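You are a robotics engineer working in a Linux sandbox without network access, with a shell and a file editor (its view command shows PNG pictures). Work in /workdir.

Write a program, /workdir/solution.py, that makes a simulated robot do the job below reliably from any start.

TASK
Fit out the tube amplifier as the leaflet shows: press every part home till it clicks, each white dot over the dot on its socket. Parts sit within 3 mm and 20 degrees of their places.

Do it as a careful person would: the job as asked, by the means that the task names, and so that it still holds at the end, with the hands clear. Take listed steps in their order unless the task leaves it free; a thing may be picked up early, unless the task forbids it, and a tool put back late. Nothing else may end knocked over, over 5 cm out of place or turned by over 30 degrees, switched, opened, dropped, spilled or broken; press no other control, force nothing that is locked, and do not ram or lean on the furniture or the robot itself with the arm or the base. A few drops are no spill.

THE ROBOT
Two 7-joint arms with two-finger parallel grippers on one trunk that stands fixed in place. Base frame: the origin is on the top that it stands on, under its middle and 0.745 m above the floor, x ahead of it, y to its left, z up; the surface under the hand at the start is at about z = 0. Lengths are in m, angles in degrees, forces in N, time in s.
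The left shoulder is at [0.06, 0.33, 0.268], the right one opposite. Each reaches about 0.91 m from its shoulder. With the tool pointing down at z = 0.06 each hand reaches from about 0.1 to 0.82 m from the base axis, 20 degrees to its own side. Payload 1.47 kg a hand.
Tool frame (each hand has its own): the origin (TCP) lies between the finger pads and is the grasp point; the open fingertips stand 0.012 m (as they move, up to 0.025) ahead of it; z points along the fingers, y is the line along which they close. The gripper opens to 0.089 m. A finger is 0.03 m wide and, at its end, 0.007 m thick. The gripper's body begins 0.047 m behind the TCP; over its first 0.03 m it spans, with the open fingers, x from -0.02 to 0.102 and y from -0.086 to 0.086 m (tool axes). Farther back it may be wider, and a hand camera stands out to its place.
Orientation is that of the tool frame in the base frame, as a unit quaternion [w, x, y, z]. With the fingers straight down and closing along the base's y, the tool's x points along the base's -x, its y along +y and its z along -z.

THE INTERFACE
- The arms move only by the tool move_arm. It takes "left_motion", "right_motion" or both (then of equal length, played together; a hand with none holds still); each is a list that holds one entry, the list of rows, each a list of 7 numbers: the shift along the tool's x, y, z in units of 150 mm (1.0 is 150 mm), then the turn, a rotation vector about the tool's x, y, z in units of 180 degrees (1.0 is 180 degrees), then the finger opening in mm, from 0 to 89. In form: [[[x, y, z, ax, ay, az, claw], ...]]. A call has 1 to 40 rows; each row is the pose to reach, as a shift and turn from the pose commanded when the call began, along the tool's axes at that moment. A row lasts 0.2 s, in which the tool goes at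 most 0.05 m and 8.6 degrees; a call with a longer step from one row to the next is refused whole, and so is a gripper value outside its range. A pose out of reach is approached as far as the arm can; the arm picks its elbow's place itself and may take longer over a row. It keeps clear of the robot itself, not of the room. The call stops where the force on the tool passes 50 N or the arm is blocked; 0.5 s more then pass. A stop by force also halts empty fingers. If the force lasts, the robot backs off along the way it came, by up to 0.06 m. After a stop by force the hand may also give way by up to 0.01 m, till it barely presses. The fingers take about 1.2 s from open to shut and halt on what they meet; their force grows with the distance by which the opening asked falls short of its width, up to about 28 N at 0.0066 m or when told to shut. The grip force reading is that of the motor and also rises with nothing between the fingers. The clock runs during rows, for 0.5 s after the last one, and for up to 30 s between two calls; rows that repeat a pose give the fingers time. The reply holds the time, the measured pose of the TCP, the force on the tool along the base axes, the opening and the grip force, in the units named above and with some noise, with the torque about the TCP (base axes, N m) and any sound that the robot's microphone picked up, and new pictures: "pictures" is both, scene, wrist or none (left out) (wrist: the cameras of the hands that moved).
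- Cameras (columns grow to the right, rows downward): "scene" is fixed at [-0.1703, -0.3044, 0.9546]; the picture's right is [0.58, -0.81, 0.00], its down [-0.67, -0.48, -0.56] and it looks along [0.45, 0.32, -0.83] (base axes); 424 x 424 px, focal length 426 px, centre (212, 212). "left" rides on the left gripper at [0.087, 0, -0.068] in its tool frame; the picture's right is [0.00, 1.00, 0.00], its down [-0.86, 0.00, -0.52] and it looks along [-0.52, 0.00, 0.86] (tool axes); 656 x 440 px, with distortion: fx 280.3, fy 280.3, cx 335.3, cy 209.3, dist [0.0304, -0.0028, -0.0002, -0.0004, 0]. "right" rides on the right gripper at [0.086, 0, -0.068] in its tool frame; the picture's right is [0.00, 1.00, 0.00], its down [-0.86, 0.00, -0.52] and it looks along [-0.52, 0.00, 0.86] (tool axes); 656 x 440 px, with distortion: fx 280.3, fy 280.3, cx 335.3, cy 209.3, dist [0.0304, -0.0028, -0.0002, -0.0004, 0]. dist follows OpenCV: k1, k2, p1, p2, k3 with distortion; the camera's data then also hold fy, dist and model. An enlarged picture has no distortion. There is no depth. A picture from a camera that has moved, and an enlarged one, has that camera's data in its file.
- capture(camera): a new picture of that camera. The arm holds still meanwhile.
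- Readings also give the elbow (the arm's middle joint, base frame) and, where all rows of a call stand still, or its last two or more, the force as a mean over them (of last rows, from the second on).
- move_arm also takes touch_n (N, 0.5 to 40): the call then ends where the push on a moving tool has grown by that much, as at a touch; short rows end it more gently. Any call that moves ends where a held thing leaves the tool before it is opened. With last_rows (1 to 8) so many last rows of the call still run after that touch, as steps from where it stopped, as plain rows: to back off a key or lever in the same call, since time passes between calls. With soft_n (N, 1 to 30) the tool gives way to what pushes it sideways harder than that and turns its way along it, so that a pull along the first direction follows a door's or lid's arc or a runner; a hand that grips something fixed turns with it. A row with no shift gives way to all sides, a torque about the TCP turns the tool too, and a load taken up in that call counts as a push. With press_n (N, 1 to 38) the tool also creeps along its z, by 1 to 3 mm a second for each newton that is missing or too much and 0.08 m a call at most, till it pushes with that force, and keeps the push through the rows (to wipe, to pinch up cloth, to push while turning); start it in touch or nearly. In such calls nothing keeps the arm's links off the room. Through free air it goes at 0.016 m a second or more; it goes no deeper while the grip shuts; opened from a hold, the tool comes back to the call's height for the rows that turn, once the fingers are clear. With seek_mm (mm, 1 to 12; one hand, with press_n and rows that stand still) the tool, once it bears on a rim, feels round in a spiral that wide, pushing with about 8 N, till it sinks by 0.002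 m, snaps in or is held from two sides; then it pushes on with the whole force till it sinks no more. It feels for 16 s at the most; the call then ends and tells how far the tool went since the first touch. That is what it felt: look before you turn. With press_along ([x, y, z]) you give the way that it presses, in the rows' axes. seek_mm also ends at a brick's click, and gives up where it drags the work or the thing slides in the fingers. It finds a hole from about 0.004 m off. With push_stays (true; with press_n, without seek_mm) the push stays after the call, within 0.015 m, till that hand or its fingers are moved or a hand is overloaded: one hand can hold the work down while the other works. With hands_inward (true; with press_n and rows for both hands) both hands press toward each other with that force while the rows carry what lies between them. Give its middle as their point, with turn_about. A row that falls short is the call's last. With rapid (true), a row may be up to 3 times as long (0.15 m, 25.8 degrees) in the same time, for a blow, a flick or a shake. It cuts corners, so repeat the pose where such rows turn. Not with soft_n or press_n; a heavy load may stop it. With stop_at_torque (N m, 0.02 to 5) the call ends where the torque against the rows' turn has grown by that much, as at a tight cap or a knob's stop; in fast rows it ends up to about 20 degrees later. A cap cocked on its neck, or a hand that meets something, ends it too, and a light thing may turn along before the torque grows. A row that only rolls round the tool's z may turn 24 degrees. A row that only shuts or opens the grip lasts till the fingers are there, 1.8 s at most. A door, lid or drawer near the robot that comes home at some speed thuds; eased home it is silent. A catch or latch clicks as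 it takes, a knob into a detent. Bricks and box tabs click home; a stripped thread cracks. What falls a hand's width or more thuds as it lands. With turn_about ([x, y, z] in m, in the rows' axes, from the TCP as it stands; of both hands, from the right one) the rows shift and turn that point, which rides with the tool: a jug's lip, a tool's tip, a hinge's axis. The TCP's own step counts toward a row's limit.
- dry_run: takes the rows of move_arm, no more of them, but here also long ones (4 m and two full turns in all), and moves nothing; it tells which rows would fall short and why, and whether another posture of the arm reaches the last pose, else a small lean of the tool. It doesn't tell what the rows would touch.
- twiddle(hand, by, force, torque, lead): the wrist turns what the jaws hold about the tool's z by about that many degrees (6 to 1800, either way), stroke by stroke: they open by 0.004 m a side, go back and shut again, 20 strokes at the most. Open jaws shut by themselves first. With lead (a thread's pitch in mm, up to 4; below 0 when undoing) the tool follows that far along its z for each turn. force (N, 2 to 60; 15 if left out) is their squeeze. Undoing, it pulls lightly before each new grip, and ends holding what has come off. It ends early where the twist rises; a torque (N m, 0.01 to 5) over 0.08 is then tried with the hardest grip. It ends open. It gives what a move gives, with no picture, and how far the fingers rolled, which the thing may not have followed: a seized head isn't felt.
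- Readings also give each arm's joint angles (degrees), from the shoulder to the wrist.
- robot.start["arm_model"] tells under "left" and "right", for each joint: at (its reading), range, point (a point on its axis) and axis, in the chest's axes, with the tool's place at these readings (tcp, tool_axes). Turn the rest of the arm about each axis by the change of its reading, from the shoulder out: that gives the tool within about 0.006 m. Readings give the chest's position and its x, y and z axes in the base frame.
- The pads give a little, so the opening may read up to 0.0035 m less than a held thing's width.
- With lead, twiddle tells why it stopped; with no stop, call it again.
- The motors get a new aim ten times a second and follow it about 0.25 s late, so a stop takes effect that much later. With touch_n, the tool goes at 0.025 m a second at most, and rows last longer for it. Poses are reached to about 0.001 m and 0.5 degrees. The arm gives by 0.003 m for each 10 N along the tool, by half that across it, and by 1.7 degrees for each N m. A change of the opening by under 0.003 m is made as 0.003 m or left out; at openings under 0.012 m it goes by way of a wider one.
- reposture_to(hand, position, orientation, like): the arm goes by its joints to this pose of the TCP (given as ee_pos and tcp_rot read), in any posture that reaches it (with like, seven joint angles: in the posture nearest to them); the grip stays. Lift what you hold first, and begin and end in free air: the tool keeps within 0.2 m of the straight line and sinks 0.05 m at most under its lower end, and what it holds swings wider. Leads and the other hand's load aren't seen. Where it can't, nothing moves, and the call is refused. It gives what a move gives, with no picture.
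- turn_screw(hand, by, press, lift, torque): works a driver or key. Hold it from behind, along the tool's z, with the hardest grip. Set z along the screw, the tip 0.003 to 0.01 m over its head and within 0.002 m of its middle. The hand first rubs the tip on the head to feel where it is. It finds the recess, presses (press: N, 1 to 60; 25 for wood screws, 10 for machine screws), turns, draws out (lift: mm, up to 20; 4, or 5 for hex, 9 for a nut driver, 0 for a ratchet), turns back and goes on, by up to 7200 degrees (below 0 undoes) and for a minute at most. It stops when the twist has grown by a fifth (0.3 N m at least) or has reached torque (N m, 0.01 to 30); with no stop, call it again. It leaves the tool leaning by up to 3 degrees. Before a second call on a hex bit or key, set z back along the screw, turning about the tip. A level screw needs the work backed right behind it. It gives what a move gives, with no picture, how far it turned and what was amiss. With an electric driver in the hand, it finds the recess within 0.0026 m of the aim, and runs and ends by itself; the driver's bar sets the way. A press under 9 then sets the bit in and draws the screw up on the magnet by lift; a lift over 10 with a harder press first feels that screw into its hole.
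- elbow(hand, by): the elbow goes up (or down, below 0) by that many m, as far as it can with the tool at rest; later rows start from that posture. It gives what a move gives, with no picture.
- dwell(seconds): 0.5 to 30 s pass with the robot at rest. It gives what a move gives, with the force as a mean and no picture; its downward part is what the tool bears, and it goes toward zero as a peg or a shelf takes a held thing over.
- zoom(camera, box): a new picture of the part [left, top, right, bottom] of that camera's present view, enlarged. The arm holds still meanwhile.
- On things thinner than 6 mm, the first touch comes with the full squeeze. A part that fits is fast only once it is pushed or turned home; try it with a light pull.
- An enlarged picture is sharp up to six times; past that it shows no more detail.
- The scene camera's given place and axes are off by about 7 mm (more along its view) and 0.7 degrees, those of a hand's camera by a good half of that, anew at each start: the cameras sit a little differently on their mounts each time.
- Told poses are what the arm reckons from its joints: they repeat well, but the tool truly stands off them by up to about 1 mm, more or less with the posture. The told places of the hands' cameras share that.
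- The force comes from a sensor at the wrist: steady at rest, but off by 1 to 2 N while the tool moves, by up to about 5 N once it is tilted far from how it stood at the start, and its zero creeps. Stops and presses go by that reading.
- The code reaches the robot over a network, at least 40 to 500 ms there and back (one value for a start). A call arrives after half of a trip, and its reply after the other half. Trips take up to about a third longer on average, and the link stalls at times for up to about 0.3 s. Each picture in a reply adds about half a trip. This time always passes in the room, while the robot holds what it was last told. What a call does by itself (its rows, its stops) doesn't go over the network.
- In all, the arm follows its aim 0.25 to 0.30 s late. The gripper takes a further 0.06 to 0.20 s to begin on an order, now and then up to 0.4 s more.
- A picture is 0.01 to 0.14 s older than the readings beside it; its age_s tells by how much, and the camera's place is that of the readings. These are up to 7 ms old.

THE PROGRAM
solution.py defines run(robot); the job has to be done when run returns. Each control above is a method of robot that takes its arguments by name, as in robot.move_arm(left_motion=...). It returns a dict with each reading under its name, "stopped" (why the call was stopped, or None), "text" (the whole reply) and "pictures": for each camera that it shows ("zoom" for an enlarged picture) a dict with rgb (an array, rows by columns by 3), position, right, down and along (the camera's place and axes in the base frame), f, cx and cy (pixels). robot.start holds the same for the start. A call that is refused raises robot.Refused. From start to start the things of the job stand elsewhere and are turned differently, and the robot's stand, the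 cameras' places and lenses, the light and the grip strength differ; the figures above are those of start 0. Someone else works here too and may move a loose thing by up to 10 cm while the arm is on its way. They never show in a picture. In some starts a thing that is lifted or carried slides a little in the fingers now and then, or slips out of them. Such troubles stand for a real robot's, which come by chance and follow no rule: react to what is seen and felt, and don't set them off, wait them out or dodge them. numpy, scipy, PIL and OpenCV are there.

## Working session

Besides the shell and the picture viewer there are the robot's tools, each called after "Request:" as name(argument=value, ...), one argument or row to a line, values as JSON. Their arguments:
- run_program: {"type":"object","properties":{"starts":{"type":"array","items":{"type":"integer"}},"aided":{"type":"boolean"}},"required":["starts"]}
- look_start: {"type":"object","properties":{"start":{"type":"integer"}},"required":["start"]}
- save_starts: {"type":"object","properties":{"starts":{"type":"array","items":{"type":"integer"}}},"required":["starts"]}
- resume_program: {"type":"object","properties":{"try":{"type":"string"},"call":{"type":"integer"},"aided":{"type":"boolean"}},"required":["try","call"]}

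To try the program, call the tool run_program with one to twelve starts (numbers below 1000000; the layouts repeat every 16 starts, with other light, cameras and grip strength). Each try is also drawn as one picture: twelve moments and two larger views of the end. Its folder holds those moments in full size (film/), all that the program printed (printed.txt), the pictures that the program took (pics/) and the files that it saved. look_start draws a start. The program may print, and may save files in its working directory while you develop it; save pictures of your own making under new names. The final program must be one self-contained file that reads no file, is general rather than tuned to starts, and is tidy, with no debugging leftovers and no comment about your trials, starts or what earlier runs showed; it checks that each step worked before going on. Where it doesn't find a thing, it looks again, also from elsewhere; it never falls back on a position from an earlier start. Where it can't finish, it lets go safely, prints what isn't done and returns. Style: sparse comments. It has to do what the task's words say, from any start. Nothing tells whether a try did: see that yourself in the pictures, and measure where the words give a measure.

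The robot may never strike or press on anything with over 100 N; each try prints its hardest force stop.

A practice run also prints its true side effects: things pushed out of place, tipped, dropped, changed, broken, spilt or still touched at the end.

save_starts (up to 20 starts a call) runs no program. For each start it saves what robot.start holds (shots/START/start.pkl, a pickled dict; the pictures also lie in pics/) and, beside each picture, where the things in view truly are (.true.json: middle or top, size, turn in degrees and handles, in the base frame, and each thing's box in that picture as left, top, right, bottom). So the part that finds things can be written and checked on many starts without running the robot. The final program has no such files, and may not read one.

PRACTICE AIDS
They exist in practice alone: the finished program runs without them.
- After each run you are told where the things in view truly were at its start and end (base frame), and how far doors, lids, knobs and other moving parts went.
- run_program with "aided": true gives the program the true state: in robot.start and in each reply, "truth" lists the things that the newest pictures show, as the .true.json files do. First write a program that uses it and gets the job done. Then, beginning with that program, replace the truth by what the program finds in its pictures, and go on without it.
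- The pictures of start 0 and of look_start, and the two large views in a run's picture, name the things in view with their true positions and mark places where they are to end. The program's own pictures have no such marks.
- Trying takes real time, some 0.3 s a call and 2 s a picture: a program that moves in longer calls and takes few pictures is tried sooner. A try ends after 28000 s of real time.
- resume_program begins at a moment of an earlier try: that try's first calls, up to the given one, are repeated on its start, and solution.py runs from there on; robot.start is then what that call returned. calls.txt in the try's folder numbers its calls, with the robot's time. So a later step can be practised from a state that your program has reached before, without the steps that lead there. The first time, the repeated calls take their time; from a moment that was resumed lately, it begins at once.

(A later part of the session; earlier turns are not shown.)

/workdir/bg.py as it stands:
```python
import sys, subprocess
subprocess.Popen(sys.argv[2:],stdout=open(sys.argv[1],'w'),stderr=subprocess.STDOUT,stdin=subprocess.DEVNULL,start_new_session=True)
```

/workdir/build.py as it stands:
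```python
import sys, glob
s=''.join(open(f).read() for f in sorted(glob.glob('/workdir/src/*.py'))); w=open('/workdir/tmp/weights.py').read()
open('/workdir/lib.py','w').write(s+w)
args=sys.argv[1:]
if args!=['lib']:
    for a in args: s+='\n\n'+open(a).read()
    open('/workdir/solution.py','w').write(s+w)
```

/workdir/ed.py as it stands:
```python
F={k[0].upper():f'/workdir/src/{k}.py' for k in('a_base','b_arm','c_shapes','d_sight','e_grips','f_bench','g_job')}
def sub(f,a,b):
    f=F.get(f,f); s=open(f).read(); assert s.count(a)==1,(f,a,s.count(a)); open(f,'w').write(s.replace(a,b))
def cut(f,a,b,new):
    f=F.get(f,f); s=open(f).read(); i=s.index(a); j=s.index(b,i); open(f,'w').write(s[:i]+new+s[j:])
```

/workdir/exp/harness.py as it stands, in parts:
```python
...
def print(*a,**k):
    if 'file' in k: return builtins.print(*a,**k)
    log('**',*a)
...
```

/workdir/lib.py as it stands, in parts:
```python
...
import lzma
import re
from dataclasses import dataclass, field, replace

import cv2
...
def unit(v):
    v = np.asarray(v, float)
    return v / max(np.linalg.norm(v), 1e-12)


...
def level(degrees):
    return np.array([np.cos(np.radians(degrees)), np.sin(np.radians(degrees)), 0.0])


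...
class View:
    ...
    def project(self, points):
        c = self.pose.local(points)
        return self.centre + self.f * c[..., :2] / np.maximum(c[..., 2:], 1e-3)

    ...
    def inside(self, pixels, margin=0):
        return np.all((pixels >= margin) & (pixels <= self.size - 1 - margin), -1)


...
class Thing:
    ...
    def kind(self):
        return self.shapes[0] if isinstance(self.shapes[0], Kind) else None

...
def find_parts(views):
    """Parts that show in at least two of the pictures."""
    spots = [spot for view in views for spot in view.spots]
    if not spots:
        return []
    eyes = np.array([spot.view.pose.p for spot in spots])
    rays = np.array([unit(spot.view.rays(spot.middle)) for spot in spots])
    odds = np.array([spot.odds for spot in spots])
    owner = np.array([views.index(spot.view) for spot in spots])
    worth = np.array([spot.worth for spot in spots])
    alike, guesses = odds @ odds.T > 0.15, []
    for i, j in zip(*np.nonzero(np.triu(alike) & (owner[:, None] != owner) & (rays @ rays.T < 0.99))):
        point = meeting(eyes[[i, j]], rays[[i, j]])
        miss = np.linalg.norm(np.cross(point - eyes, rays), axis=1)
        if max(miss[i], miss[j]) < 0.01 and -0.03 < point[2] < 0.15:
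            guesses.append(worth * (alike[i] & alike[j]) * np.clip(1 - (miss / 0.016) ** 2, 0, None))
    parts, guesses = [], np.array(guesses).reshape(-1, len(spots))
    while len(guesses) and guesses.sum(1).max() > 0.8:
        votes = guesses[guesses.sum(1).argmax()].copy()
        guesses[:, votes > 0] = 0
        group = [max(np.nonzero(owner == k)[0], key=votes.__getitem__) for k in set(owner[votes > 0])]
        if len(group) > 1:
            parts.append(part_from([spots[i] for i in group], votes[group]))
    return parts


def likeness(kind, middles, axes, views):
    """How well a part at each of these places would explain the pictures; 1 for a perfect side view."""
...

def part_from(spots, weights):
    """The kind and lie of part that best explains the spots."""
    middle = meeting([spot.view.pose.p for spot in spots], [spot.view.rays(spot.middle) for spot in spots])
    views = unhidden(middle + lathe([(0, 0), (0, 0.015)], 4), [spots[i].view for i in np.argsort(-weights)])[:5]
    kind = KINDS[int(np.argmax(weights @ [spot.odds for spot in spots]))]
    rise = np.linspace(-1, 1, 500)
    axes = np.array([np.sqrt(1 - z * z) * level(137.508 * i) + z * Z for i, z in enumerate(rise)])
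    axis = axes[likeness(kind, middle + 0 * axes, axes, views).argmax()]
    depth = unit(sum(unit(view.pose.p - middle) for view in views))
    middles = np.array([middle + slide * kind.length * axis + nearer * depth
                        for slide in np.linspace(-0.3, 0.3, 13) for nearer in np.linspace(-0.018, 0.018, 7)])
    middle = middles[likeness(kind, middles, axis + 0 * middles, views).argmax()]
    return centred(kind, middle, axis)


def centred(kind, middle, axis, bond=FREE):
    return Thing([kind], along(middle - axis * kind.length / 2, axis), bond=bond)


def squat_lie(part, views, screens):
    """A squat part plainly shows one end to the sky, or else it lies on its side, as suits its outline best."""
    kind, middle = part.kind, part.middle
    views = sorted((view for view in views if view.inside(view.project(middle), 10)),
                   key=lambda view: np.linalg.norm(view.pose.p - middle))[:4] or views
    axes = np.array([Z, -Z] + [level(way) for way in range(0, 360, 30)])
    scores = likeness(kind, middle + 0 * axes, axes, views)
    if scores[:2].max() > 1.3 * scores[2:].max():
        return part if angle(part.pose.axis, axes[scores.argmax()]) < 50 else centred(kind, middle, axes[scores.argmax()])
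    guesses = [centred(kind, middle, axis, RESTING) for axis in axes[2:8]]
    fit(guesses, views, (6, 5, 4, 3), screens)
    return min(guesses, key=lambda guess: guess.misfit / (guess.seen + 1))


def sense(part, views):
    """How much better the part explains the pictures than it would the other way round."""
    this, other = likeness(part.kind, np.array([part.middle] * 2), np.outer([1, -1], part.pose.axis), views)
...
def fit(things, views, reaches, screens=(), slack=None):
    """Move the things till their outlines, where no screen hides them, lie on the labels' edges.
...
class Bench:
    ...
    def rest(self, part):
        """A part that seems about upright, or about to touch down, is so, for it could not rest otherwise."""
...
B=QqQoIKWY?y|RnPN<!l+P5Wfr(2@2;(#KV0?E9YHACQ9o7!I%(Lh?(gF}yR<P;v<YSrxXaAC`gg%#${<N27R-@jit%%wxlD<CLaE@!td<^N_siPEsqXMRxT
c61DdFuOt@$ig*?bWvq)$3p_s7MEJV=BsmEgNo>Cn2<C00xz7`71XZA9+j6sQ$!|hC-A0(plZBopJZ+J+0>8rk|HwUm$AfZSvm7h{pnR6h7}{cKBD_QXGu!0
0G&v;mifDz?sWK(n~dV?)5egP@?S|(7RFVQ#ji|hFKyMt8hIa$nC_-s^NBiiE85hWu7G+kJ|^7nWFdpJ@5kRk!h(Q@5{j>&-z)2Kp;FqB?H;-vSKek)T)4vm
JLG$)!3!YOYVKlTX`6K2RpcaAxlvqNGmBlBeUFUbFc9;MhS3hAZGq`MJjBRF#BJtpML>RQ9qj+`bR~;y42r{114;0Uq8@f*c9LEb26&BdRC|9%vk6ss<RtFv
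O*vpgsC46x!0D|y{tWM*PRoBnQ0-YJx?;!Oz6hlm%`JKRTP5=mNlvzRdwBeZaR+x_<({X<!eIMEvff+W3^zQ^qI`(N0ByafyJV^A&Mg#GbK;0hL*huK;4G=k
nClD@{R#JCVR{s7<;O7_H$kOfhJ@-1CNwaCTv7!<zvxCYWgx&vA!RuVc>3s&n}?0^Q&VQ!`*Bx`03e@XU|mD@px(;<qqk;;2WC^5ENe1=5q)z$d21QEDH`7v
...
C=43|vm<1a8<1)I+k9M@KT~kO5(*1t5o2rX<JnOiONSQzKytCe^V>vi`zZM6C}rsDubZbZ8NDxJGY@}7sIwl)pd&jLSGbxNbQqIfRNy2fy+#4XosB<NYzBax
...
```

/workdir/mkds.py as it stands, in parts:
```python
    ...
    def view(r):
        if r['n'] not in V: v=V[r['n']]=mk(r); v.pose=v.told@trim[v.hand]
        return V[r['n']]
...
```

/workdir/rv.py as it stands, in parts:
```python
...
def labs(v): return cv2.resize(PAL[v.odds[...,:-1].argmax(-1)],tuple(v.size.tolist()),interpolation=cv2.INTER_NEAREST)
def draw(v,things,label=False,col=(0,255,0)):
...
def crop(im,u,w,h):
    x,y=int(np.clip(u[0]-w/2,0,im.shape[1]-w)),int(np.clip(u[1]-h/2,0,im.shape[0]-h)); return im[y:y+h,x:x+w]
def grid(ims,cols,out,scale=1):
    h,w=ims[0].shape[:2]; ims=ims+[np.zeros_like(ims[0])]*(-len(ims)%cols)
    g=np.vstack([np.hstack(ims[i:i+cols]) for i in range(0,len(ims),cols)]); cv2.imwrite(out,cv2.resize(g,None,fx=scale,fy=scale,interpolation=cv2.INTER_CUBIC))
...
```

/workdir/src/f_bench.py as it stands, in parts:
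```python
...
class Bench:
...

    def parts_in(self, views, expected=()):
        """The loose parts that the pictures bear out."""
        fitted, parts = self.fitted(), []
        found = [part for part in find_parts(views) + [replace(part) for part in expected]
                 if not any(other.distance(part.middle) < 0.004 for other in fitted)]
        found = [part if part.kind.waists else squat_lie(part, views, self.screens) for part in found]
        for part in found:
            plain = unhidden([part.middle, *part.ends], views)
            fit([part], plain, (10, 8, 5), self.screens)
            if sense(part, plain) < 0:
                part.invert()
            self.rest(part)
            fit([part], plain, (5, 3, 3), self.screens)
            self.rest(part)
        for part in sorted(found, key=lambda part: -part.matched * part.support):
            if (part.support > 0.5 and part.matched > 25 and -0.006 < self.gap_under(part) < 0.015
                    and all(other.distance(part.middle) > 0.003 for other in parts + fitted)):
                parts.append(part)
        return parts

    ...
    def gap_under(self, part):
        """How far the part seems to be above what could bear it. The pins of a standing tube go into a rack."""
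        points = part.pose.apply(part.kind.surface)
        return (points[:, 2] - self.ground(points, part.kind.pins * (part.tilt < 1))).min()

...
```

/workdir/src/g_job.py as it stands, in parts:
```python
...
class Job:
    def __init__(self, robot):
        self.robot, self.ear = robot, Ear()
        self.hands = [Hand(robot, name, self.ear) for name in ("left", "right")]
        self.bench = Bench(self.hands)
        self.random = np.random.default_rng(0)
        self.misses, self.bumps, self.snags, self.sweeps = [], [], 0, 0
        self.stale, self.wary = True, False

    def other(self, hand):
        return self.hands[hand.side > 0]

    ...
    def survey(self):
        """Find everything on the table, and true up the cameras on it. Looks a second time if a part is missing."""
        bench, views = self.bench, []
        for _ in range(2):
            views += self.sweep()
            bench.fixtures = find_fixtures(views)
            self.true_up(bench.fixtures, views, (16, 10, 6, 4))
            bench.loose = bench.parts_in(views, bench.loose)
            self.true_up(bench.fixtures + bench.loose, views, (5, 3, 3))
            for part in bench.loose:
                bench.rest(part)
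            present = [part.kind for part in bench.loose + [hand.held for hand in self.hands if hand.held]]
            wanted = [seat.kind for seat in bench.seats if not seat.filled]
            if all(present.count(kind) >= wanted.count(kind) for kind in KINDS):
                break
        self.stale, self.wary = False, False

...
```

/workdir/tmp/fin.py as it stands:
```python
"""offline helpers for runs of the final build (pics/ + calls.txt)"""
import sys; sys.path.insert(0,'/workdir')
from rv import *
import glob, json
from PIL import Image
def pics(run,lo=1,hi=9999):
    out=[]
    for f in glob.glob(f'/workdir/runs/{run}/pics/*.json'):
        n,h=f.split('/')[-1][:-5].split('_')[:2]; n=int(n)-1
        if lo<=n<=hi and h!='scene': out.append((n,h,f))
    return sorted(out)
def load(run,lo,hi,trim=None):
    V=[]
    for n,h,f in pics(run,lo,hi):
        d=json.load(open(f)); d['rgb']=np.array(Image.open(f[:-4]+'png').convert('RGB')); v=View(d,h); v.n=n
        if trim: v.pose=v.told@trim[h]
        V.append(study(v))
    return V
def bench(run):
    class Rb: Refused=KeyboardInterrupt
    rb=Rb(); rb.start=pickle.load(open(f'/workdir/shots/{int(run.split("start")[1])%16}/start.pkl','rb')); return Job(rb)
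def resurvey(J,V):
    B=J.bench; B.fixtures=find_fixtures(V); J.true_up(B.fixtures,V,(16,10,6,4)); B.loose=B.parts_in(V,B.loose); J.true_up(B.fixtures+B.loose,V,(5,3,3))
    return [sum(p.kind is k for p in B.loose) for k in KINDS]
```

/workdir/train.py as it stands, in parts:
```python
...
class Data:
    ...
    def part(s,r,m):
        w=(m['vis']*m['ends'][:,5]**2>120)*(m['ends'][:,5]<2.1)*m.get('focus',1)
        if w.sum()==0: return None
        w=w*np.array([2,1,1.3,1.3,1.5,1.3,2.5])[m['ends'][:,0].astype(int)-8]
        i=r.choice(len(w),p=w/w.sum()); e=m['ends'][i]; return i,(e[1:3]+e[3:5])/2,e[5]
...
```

```bash
cd /workdir; export OMP_NUM_THREADS=1; python3 - <<'E'
from ed import *
sub('A','import re\n','import re\nfrom collections import Counter\n')
sub('F','''    def parts_in(self, views, expected=()):
        """The loose parts that the pictures bear out."""''','''    def parts_in(self, views, expected=(), wanted=()):
        """The loose parts that the pictures bear out. Less proof will do for kinds that are wanted and still missing."""''')
sub('F','''        for part in sorted(found, key=lambda part: -part.matched * part.support):
            if (part.support > 0.5 and part.matched > 25''','''        for part in sorted(found, key=lambda part: (part.support <= 0.5, -part.matched * part.support)):
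            missing = Counter(wanted) - Counter(other.kind for other in parts)
            if (part.support > (0.3 if part.kind in missing else 0.5) and part.matched > 25''')
sub('F''''F''' if False else 'F',''' and -0.006 < self.gap_under(part) < 0.015
                    and all(''','''
                    and -0.006 < self.gap_under(part) < 0.015
                    and all(''')
sub('G','''        bench, views = self.bench, []
        for _ in range(2):
''','''        bench, views = self.bench, []
        wanted = (Counter(seat.kind for seat in bench.seats if not seat.filled)
                  - Counter(hand.held.kind for hand in self.hands if hand.held))
        for keenly in ((), wanted):
''')
sub('G','bench.parts_in(views, bench.loose)','bench.parts_in(views, bench.loose, keenly)')
cut('G','            present = [part.kind','                break\n        self.stale, self.wary','''            if not wanted - Counter(part.kind for part in bench.loose):
''')
E
python3 build.py lib; sed -n '/def parts_in/,/return parts/p' src/f_bench.py; sed -n '/def survey/,/self.stale, self.wary = False/p' src/g_job.py; sed -i 's/J.true_up(B.fixtures+B.loose,V,(5,3,3))/J.true_up(B.fixtures+B.loose,V,(5,3,3))/' tmp/fin.py; cat > tmp/t2.py <<'E'
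from fin import *
for s in range(180,192):
    run=f'039_start{s}'; J=bench(run); V=load(run,1,50)[:18]; print(s,resurvey(J,V),sorted(round(float(p.support),2) for p in J.bench.loose)[:3],flush=True)
E
python3 tmp/t2.py
```

```text
    def parts_in(self, views, expected=(), wanted=()):
        """The loose parts that the pictures bear out. Less proof will do for kinds that are wanted and still missing."""
        fitted, parts = self.fitted(), []
        found = [part for part in find_parts(views) + [replace(part) for part in expected]
                 if not any(other.distance(part.middle) < 0.004 for other in fitted)]
        found = [part if part.kind.waists else squat_lie(part, views, self.screens) for part in found]
        for part in found:
            plain = unhidden([part.middle, *part.ends], views)
            fit([part], plain, (10, 8, 5), self.screens)
            if sense(part, plain) < 0:
                part.invert()
            self.rest(part)
            fit([part], plain, (5, 3, 3), self.screens)
            self.rest(part)
        for part in sorted(found, key=lambda part: (part.support <= 0.5, -part.matched * part.support)):
            missing = Counter(wanted) - Counter(other.kind for other in parts)
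            if (part.support > (0.3 if part.kind in missing else 0.5) and part.matched > 25
                    and -0.006 < self.gap_under(part) < 0.015
                    and all(other.distance(part.middle) > 0.003 for other in parts + fitted)):
                parts.append(part)
        return parts
    def survey(self):
        """Find everything on the table, and true up the cameras on it. Looks a second time if a part is missing."""
        bench, views = self.bench, []
        wanted = (Counter(seat.kind for seat in bench.seats if not seat.filled)
                  - Counter(hand.held.kind for hand in self.hands if hand.held))
        for keenly in ((), wanted):
            views += self.sweep()
            bench.fixtures = find_fixtures(views)
            self.true_up(bench.fixtures, views, (16, 10, 6, 4))
            bench.loose = bench.parts_in(views, bench.loose, keenly)
            self.true_up(bench.fixtures + bench.loose, views, (5, 3, 3))
            for part in bench.loose:
                bench.rest(part)
            if not wanted - Counter(part.kind for part in bench.loose):
                break
        self.stale, self.wary = False, False
180 [1, 4, 2, 3, 3, 3, 1] [0.82, 0.85, 0.86]
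181 [1, 4, 2, 3, 3, 3, 1] [0.77, 0.87, 0.88]
182 [1, 4, 2, 3, 3, 3, 1] [0.74, 0.86, 0.87]
183 [1, 4, 2, 3, 3, 3, 1] [0.79, 0.82, 0.87]
184 [1, 3, 2, 3, 3, 3, 1] [0.79, 0.89, 0.92]
185 [1, 4, 2, 3, 3, 3, 1] [0.82, 0.82, 0.86]
186 [1, 4, 2, 3, 3, 3, 1] [0.71, 0.79, 0.82]
187 [1, 4, 2, 3, 3, 3, 1] [0.7, 0.89, 0.9]
188 [1, 4, 2, 3, 3, 3, 1] [0.76, 0.8, 0.83]
189 [1, 4, 2, 3, 3, 3, 1] [0.68, 0.74, 0.83]
190 [1, 4, 2, 3, 3, 3, 1] [0.67, 0.8, 0.81]
191 [1, 4, 2, 3, 3, 3, 1] [0.84, 0.85, 0.88]
```

```bash
cd /workdir; export OMP_NUM_THREADS=1; cat > tmp/t184.py <<'E'
from fin import *
run='039_start184'; J=bench(run)
V=load(run,1,50)[:18]; print(resurvey(J,V)); B=J.bench
T=np.array([[0.224, 0.184, 0.026],[0.369, 0.317, 0.037],[0.224, 0.09, 0.016],[0.366, 0.157, 0.06]])
c=max(T,key=lambda c:min(np.linalg.norm(p.middle-c) for p in B.loose)); print(c*1000); ims=[]; C=[]
for p in find_parts(V):
    if np.linalg.norm(p.middle-c)<.06: print('cand',p.kind.name,p.middle*1000,p.tilt); fit([p],V,(10,8,5),B.screens); B.rest(p); fit([p],V,(5,3,3),B.screens); print(p.middle*1000,p.tilt,p.support,p.matched,B.gap_under(p)); C.append(p)
for v in V:
    u=v.project(c)
    if v.inside(u,5):
        sp=[(int(s.odds.argmax()),round(s.worth,2)) for s in v.spots if np.linalg.norm(s.middle-u)<25]; print(v.n,u,sp)
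        ims+=[crop(draw(v,C),u,140,110),crop(labs(v),u,140,110)]
grid(ims,8,'tmp/o.png',1.4)
E
python3 tmp/t184.py
```

```text
[1, 3, 2, 3, 3, 3, 1]
[224.  90.  16.]
cand power tube [222.5  93.8   8.7] 146.26998291433674
[225.3  89.1  11.8] 109.85139228482527 0.5368421052631579 204 -0.01338938631611191
7 [532.4 353.3] [(1, 1.0)]
10 [371.5 314.2] [(1, 1.0)]
12 [337.2 295.1] [(1, 1.0)]
14 [354.5 223.2] [(1, 1.0)]
17 [371.4  69. ] [(1, 1.0)]
19 [592.5  54.9] [(1, 1.0)]
22 [492.7 421.5] [(1, 0.4)]
33 [157.9 315.7] [(3, 1.0)]
35 [224.  198.1] [(1, 1.0)]
38 [312.1  62.2] [(1, 1.0)]
```

View /workdir/tmp/o.png

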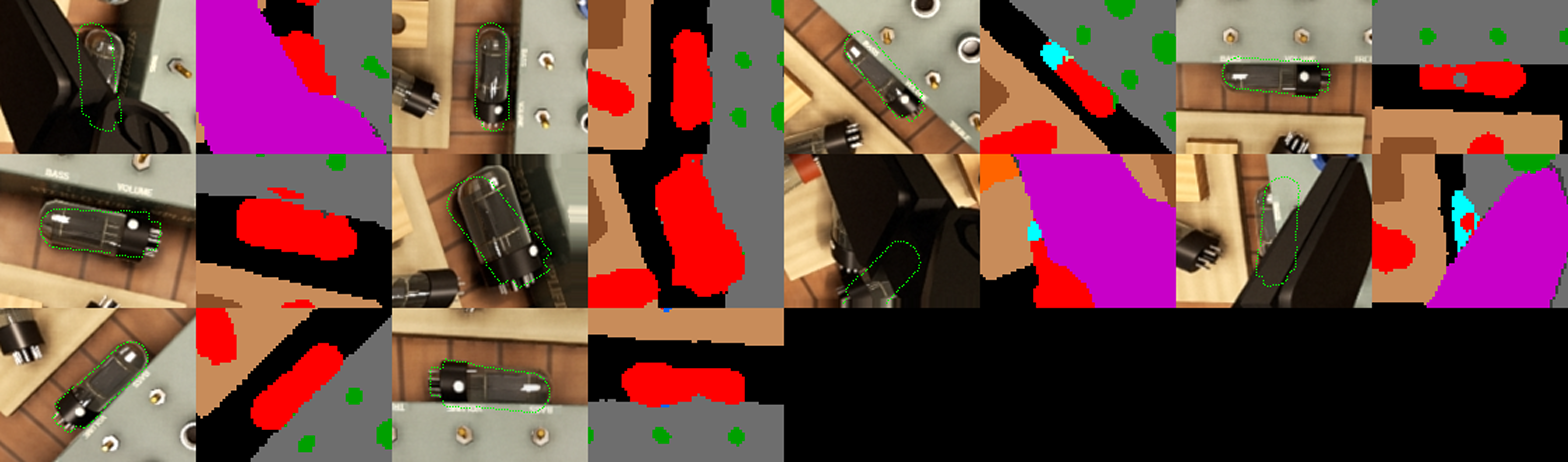

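```bash
cd /workdir; export OMP_NUM_THREADS=1; python3 - <<'E'
from ed import *
sub('D','parts.append(part_from([spots[i] for i in group], votes[group]))','parts += lies_from([spots[i] for i in group], votes[group])')
sub('D','''def part_from(spots, weights):
    """The kind and lie of part that best explains the spots."""''','''def lies_from(spots, weights):
    """The kind of part that best explains the spots, in its likeliest lie; if that is aslant, also lying level."""''')
cut('D','    axis = axes[likeness(kind, middle + 0 * axes, axes, views).argmax()]','def centred','''    scores = likeness(kind, middle + 0 * axes, axes, views)
    best, flat = axes[scores.argmax()], axes[(scores - 9 * (np.abs(rise) > 0.1)).argmax()]
    depth = unit(sum(unit(view.pose.p - middle) for view in views))
    for axis in (best, flat) if kind.waists and 0.25 < abs(best[2]) < 0.97 else (best,):
        middles = np.array([middle + slide * kind.length * axis + nearer * depth
                            for slide in np.linspace(-0.3, 0.3, 13) for nearer in np.linspace(-0.018, 0.018, 7)])
        yield centred(kind, middles[likeness(kind, middles, axis + 0 * middles, views).argmax()], axis)


''')
E
grep -ln part_from tmp/*.py *.py exp/*.py; python3 build.py lib; (python3 tmp/evs.py '03[478]_start*' > tmp/evs.out 2>&1 &) ; python3 tmp/t2.py; sleep 45; cat tmp/evs.out; cat tmp/ev34.py
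```

```text
tmp/e1.py
tmp/final039.py
lib.py
solution.py
180 [1, 4, 2, 3, 3, 3, 1] [0.82, 0.85, 0.86]
181 [1, 4, 2, 3, 3, 3, 1] [0.78, 0.87, 0.88]
182 [1, 4, 2, 3, 3, 3, 1] [0.74, 0.86, 0.87]
183 [1, 4, 2, 3, 3, 3, 1] [0.79, 0.82, 0.87]
184 [1, 4, 2, 3, 3, 3, 1] [0.76, 0.79, 0.89]
185 [1, 4, 2, 3, 3, 3, 1] [0.82, 0.82, 0.86]
186 [1, 4, 2, 3, 3, 3, 1] [0.71, 0.79, 0.82]
187 [1, 4, 2, 3, 3, 3, 1] [0.7, 0.89, 0.9]
188 [1, 4, 2, 3, 3, 3, 1] [0.76, 0.8, 0.83]
189 [1, 4, 2, 3, 3, 3, 1] [0.68, 0.73, 0.83]
190 [1, 4, 2, 3, 3, 3, 1] [0.67, 0.8, 0.81]
191 [1, 4, 2, 3, 3, 3, 1] [0.84, 0.85, 0.87]
128 0 3s pilot jewel e3 a22 t0/22
139 11 2s pilot jewel e3 a21 t0/21
144 0 3s pilot jewel e3 a24 t0/24
148 4 3s pilot jewel e3 a21 t0/21
149 5 3s knob e4 a90 t0/90
156 12 2s pilot jewel e6 a57 t0/57
164 4 3s pilot jewel e3 a21 t0/21
miss, off, extra, flipped [0 7 0 3]
"""python3 tmp/ev34.py RUNGLOB [look] [hand] : perception against the truth of aided runs"""
import sys; sys.path.insert(0,'/workdir'); sys.path.insert(0,'/workdir/tmp')
from rv import *
from raster import layout
from inhand import sequences,true_pose
import glob,collections; np.set_printoptions(precision=1,suppress=True,linewidth=170)
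S=collections.defaultdict(list); quiet='q' in sys.argv
for d in sorted(glob.glob('/workdir/runs/'+sys.argv[1])):
    run=d.split('/')[-1]; n=int(run.split('start')[-1]); R=list(recs(run)); lab=layout(n%16)[1]
    if 'look' in sys.argv:
        for a,b in zip(R,R[1:]):
            if why(a)!='look' or why(b)!='look' or b['n']-a['n']>8 or a['fixtures'][0][1][0][0]!=b['fixtures'][0][1][0][0]: continue
            V=[mk(a),mk(b)]; B=Bench([]); B.fixtures=fixtures(b)
            for s,f in zip(B.seats,b['done']): s.filled=f
            for t in B.fixtures[:3]:
                s=replace(t); fit([s],V,(9,5,3,3)); t.pose=s.pose if s.support>.5 else t.pose
            P=B.parts_in(V); aim=meeting([v.pose.p for v in V],[v.pose.R@turn(X,12)@Z for v in V])
            for t in b['truth']:
                k=[k for k in KINDS if NAMES[k.label-8] in t['name'] and 'board' not in t['name']]; c=np.array(t['centre'])
                if not k or np.linalg.norm(c-aim)>.075 or B.chassis.distance(c*[1,1,0]+Z*.02)<0: continue
                k=k[0]; p=min(P,key=lambda p:np.linalg.norm(p.middle-c),default=None); main=np.linalg.norm(c-aim)<.015
                if not p or np.linalg.norm(p.middle-c)>.015: S['missing',main].append(1); print(run[-3:],b['n'],'MISSING',k.name,t['tilt'],main); continue
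                e=1000*np.linalg.norm(p.middle-c); da=abs(p.tilt-t['tilt']); L=[Q for kd,Q in lab if kd is k and np.linalg.norm(Q.apply(Z*k.length/2)-c)<.004]
                flip=bool(L) and angle(L[0].axis,p.pose.axis)>120
                if main: S['look',k.name].append((e,da,flip))
                if p.kind is not k or (e>3.5 and main) or da>15 or flip: print(run[-3:],b['n'],k.name,'as',p.kind.name if p.kind is not k else '','err %.1f tilt %d est %.0f'%(e,t['tilt'],p.tilt),'FLIP'*flip,'sense %.2f sup %.2f'%(sense(p,V),p.support),'main'*int(main))
    if 'hand' in sys.argv:
        for seq in sequences(R):
            w,name,kind,P,rs=seq
            if not kind.waists: continue
            T=[truth(r,kind,(heldof(r)[1]@P).apply(Z*kind.length/2)) for r in rs]
            flipped=all(t and abs(180-t['tilt']-angle((heldof(r)[1]@P).axis,Z))<20 for r,t in zip(rs,T))
            t=true_pose(seq); V=[mk(r).within(heldof(r)[1]) for r in rs]; e=refind(Thing([kind],P),V); s=sense(e,V)
            if flipped or s<.05*len(V): print(run[-3:],rs[0]['n'],w,kind.name,'FLIPPED'*flipped,'sense %.2f'%s,'sup %.2f'%e.support)
            if flipped or not t: continue
            end=0 if w=='inspect' else 1; d=lambda Q:np.r_[(Q.apply(Z*kind.length*end)-t[0].apply(Z*kind.length*end))*1000,angle(Q.axis,t[0].axis)]
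            S[w,kind.name].append(np.r_[d(e.pose),s/len(V)*10])
            if np.abs(d(e.pose)[:3]).max()>(2.5 if w=='inspect' else 4): print(run[-3:],rs[0]['n'],w,kind.name,'nominal',d(P),'est',d(e.pose),round(e.support,2),e.matched)
for k,v in sorted(S.items(),key=str):
    v=np.array(v,float); print(k,len(v),*(() if v.ndim<2 else ('mean',v.mean(0),'sd',v.std(0),'max',np.abs(v).max(0))))
```

```bash
cd /workdir; export OMP_NUM_THREADS=1; python3 bg.py tmp/ev38_net7.log python3 tmp/ev34.py '038_start*' look hand; cat mkds.py | head -70; ls -la ds | awk '{s+=$5} END {print s/1e6}'; ls ds | tr '\n' ' '; sed -n 1,200p train.py | grep -n "class Data" 
```

```text
"""python3 mkds.py 030_start80 ... : label the views of aided runs -> ds/bNAME.pkl (jpg + png)"""
from track import *
import inhand, collections
def kind_of(t): return next((KINDS[i] for i,n in enumerate(NAMES) if n in t['name']),None)
def mid(k,P): return P.apply(Z*k.length/2)
def flipped(k,P): return along(P.apply(Z*k.length),-P.axis)
BALL=np.array([np.sqrt(1-z*z)*level(137.5*i)+z*Z for i,z in enumerate(np.linspace(-1,1,30))])
def scene(r,labs,C,present,exact,placed):
    T=[(kind_of(t),np.array(t['centre']),t['tilt']) for t in r['truth'] if kind_of(t)]; used=set(); parts=[]; balls=[]; held=[]
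    def match(k,P,d,dt):
        c=[(np.linalg.norm(c-mid(k,P)),i) for i,(kk,c,t) in enumerate(T) if kk is k and i not in used and abs(t-angle(P.axis,Z))<dt]
        if c and min(c)[0]<d: used.add(min(c)[1]); return T[min(c)[1]]
    for tool,w,h in r['hands']:
        if h:
            k=KINDS[h[0]-8]; P=Pose(*tool)@(exact or Pose(*h[1]))
            if not exact and r.get('flip'): P=flipped(k,P)
            t=match(k,P,.012,3.5)
            if t and not exact: P=P.shifted(.6*(t[1]-mid(k,P)))
            if t or (not k.waists and len(r['truth'])>=16 and not any(kk is k and np.linalg.norm(c-mid(k,P))<.03 for kk,c,_ in T)): held.append(len(parts)); parts.append((k,P))
            else: balls.append((mid(k,P),k.length*.65+.005))
    if placed is not None:
        for k,P in placed: match(k,P,.004,8); parts.append((k,P))
        return parts,balls+[(c,np.hypot(k.length/2,k.radius)+.004) for i,(k,c,t) in enumerate(T) if i not in used],held
    loose=[(KINDS[l-8],Pose(*P)) for l,P in r['loose']]
    for i,(k,P) in enumerate(labs):
        near=[j for j,(kk,Q) in enumerate(loose) if kk is k and np.linalg.norm(mid(k,Q)-mid(k,P))<.012]
        if match(k,P,.0025,7): present[i]=True
        elif r['fixtures'] and not near and (len(r['truth'])<16 or k.waists or any(h and h[0]==k.label for _,_,h in r['hands']) or present[i]=='gone'): present[i]=False
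        elif any(kk is k and np.linalg.norm(c-mid(k,P))<.02 for kk,c,_ in T): present[i]=False
        if present[i]: parts.append((k,P))
        if near and present[i]: loose.pop(near[0])
    B=Bench([]); B.fixtures=[Thing(CHASSIS,C)]
    for s,done in zip(B.seats,r['done']):
        P=B.home(s); P.p[2]={SMALL:.0485,SHIELD:.0455,KNOB:.0485,JEWEL:.049}.get(s.kind,.046)
        t=match(s.kind,P,.0025,2.5)
        if t or (done and len(r['truth'])>=16 and not s.kind.waists): parts.append((s.kind,P))
        elif done and not(s.kind is SMALL and r['done'][B.seats.index(s)+3]): balls.append((mid(s.kind,P),s.kind.length*.6+.006))
    for i,(k,c,t) in enumerate(T):
        if i in used: continue
        q=[Q for kk,Q in loose if kk is k and np.linalg.norm(mid(k,Q)-c)<.003 and abs(angle(Q.axis,Z)-t)<5]
        if t<=2: parts.append((k,Pose(c-Z*k.length/2)))
        elif q and k.waists and k is not SHIELD: parts.append((k,q[0]))
        else: balls.append((c,np.hypot(k.length/2,k.radius)+.004))
    for k,Q in loose:
        if not any(np.linalg.norm(mid(k,Q)-c)<.012 for c in [mid(*p) for p in parts]+[b[0] for b in balls]) and not k.waists and len(r['truth'])>=16: balls.append((mid(k,Q),.022))
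    return parts,balls,held
def build(run):
    n=int(run.split('start')[-1]); R=recs(run); trim,fx,labs=calibrated(run,R); C=fx[3][1]; seen=collections.Counter(); exact={}; shift={}; V={}
    def view(r):
        if r['n'] not in V: v=V[r['n']]=mk(r); v.pose=v.told@trim[v.hand]
        return V[r['n']]
    f=f'/workdir/runs/{run}/placed.pkl'; D=pickle.load(open(f,'rb'))['placed'] if os.path.exists(f) and 'known' in R[0] else None
    for seq in inhand.sequences(R):
        w,name,k,P,rs=seq; c=[(angle(t[0].axis,Q.axis),t) for Q in [P]+[flipped(k,P)]*(k is SHIELD) if (t:=inhand.true_pose((w,name,k,Q,rs)))]
        if not c or min(a for a,_ in c)>25: continue
        t=min(c,key=lambda x:x[0])[1]
        vs=[view(r).within(heldof(r)[1]) for r in rs]; p=Thing([k],t[0],bond=PINCHED); q=Fixed([k],t[0])
        if w=='inspect':
            tr=fit([q],vs,(6,4,3),slack=(.0008,.002))
            for r in rs: exact[r['n']]=t[0]; shift[r['n']]=tr[r['hand']]
        else:
            fit([p],vs,(8,5,3),slack=(.0005,.001))
            for r,v in zip(rs,vs): exact[r['n']]=p.pose; shift[r['n']]=view(r).pose.inverse()@heldof(r)[1]@v.pose
    present=[True]*len(labs); meta=[]; fx=list(fx)
    for j,r in enumerate(R):
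        placed=D and [(KINDS[p['kind']-8],Pose(*p['P'])) for p in D if p['a']<=j<=p['b']]
        parts,balls,held=scene(r,labs,C,present,exact.get(r['n']),placed); w=why(r)
        key=(w,r['hand'],sum(r['done']),*np.round(r['tool'][0]/.05).astype(int),len(D and [p for p in D if p['a']<=j] or []),bool(r['hands'][0][2] or r['hands'][1][2])); seen[key]+=1
        if seen[key]>(9 if w=='inspect' else 2): continue
        t=[t for t in r['truth'] if t['name'].endswith('chassis')]
2649.38
a0.bin a0.pkl a1.bin a1.pkl a10.bin a10.pkl a11.bin a11.pkl a12.bin a12.pkl a13.bin a13.pkl a14.bin a14.pkl a15.bin a15.pkl a16.pkl a17.pkl a18.pkl a19.pkl a2.bin a2.pkl a20.pkl a21.pkl a22.pkl a23.pkl a24.pkl a25.pkl a26.pkl a27.pkl a28.pkl a29.pkl a3.bin a3.pkl a30.pkl a31.pkl a4.bin a4.pkl a5.bin a5.pkl a6.bin a6.pkl a7.bin a7.pkl a8.pkl a9.bin a9.pkl b018_start0.pkl b018_start1.pkl b020_start48.pkl b020_start51.pkl b020_start54.pkl b030_start80.pkl b030_start81.pkl b030_start82.pkl b030_start83.pkl b030_start84.pkl b030_start85.pkl b030_start87.pkl b030_start88.pkl b030_start89.pkl b030_start90.pkl b030_start93.pkl b030_start94.pkl b033_start101.pkl b033_start102.pkl b033_start105.pkl b033_start107.pkl b033_start109.pkl b033_start110.pkl b033_start111.pkl b033_start116.pkl b033_start120.pkl b033_start97.pkl b033_start98.pkl b033_start99.pkl b034_start128.pkl b034_start129.pkl b034_start130.pkl b034_start131.pkl b034_start132.pkl b034_start134.pkl b034_start135.pkl b034_start136.pkl b034_start137.pkl b034_start139.pkl b034_start140.pkl b034_start143.pkl b037_start144.pkl b037_start145.pkl b037_start146.pkl b037_start147.pkl b037_start148.pkl b037_start149.pkl b037_start151.pkl b037_start153.pkl b037_start155.pkl b037_start156.pkl b037_start157.pkl b037_start158.pkl spr0.npy spr0_ends.npy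 spr1.npy spr1_ends.npy 66:class Data:
```

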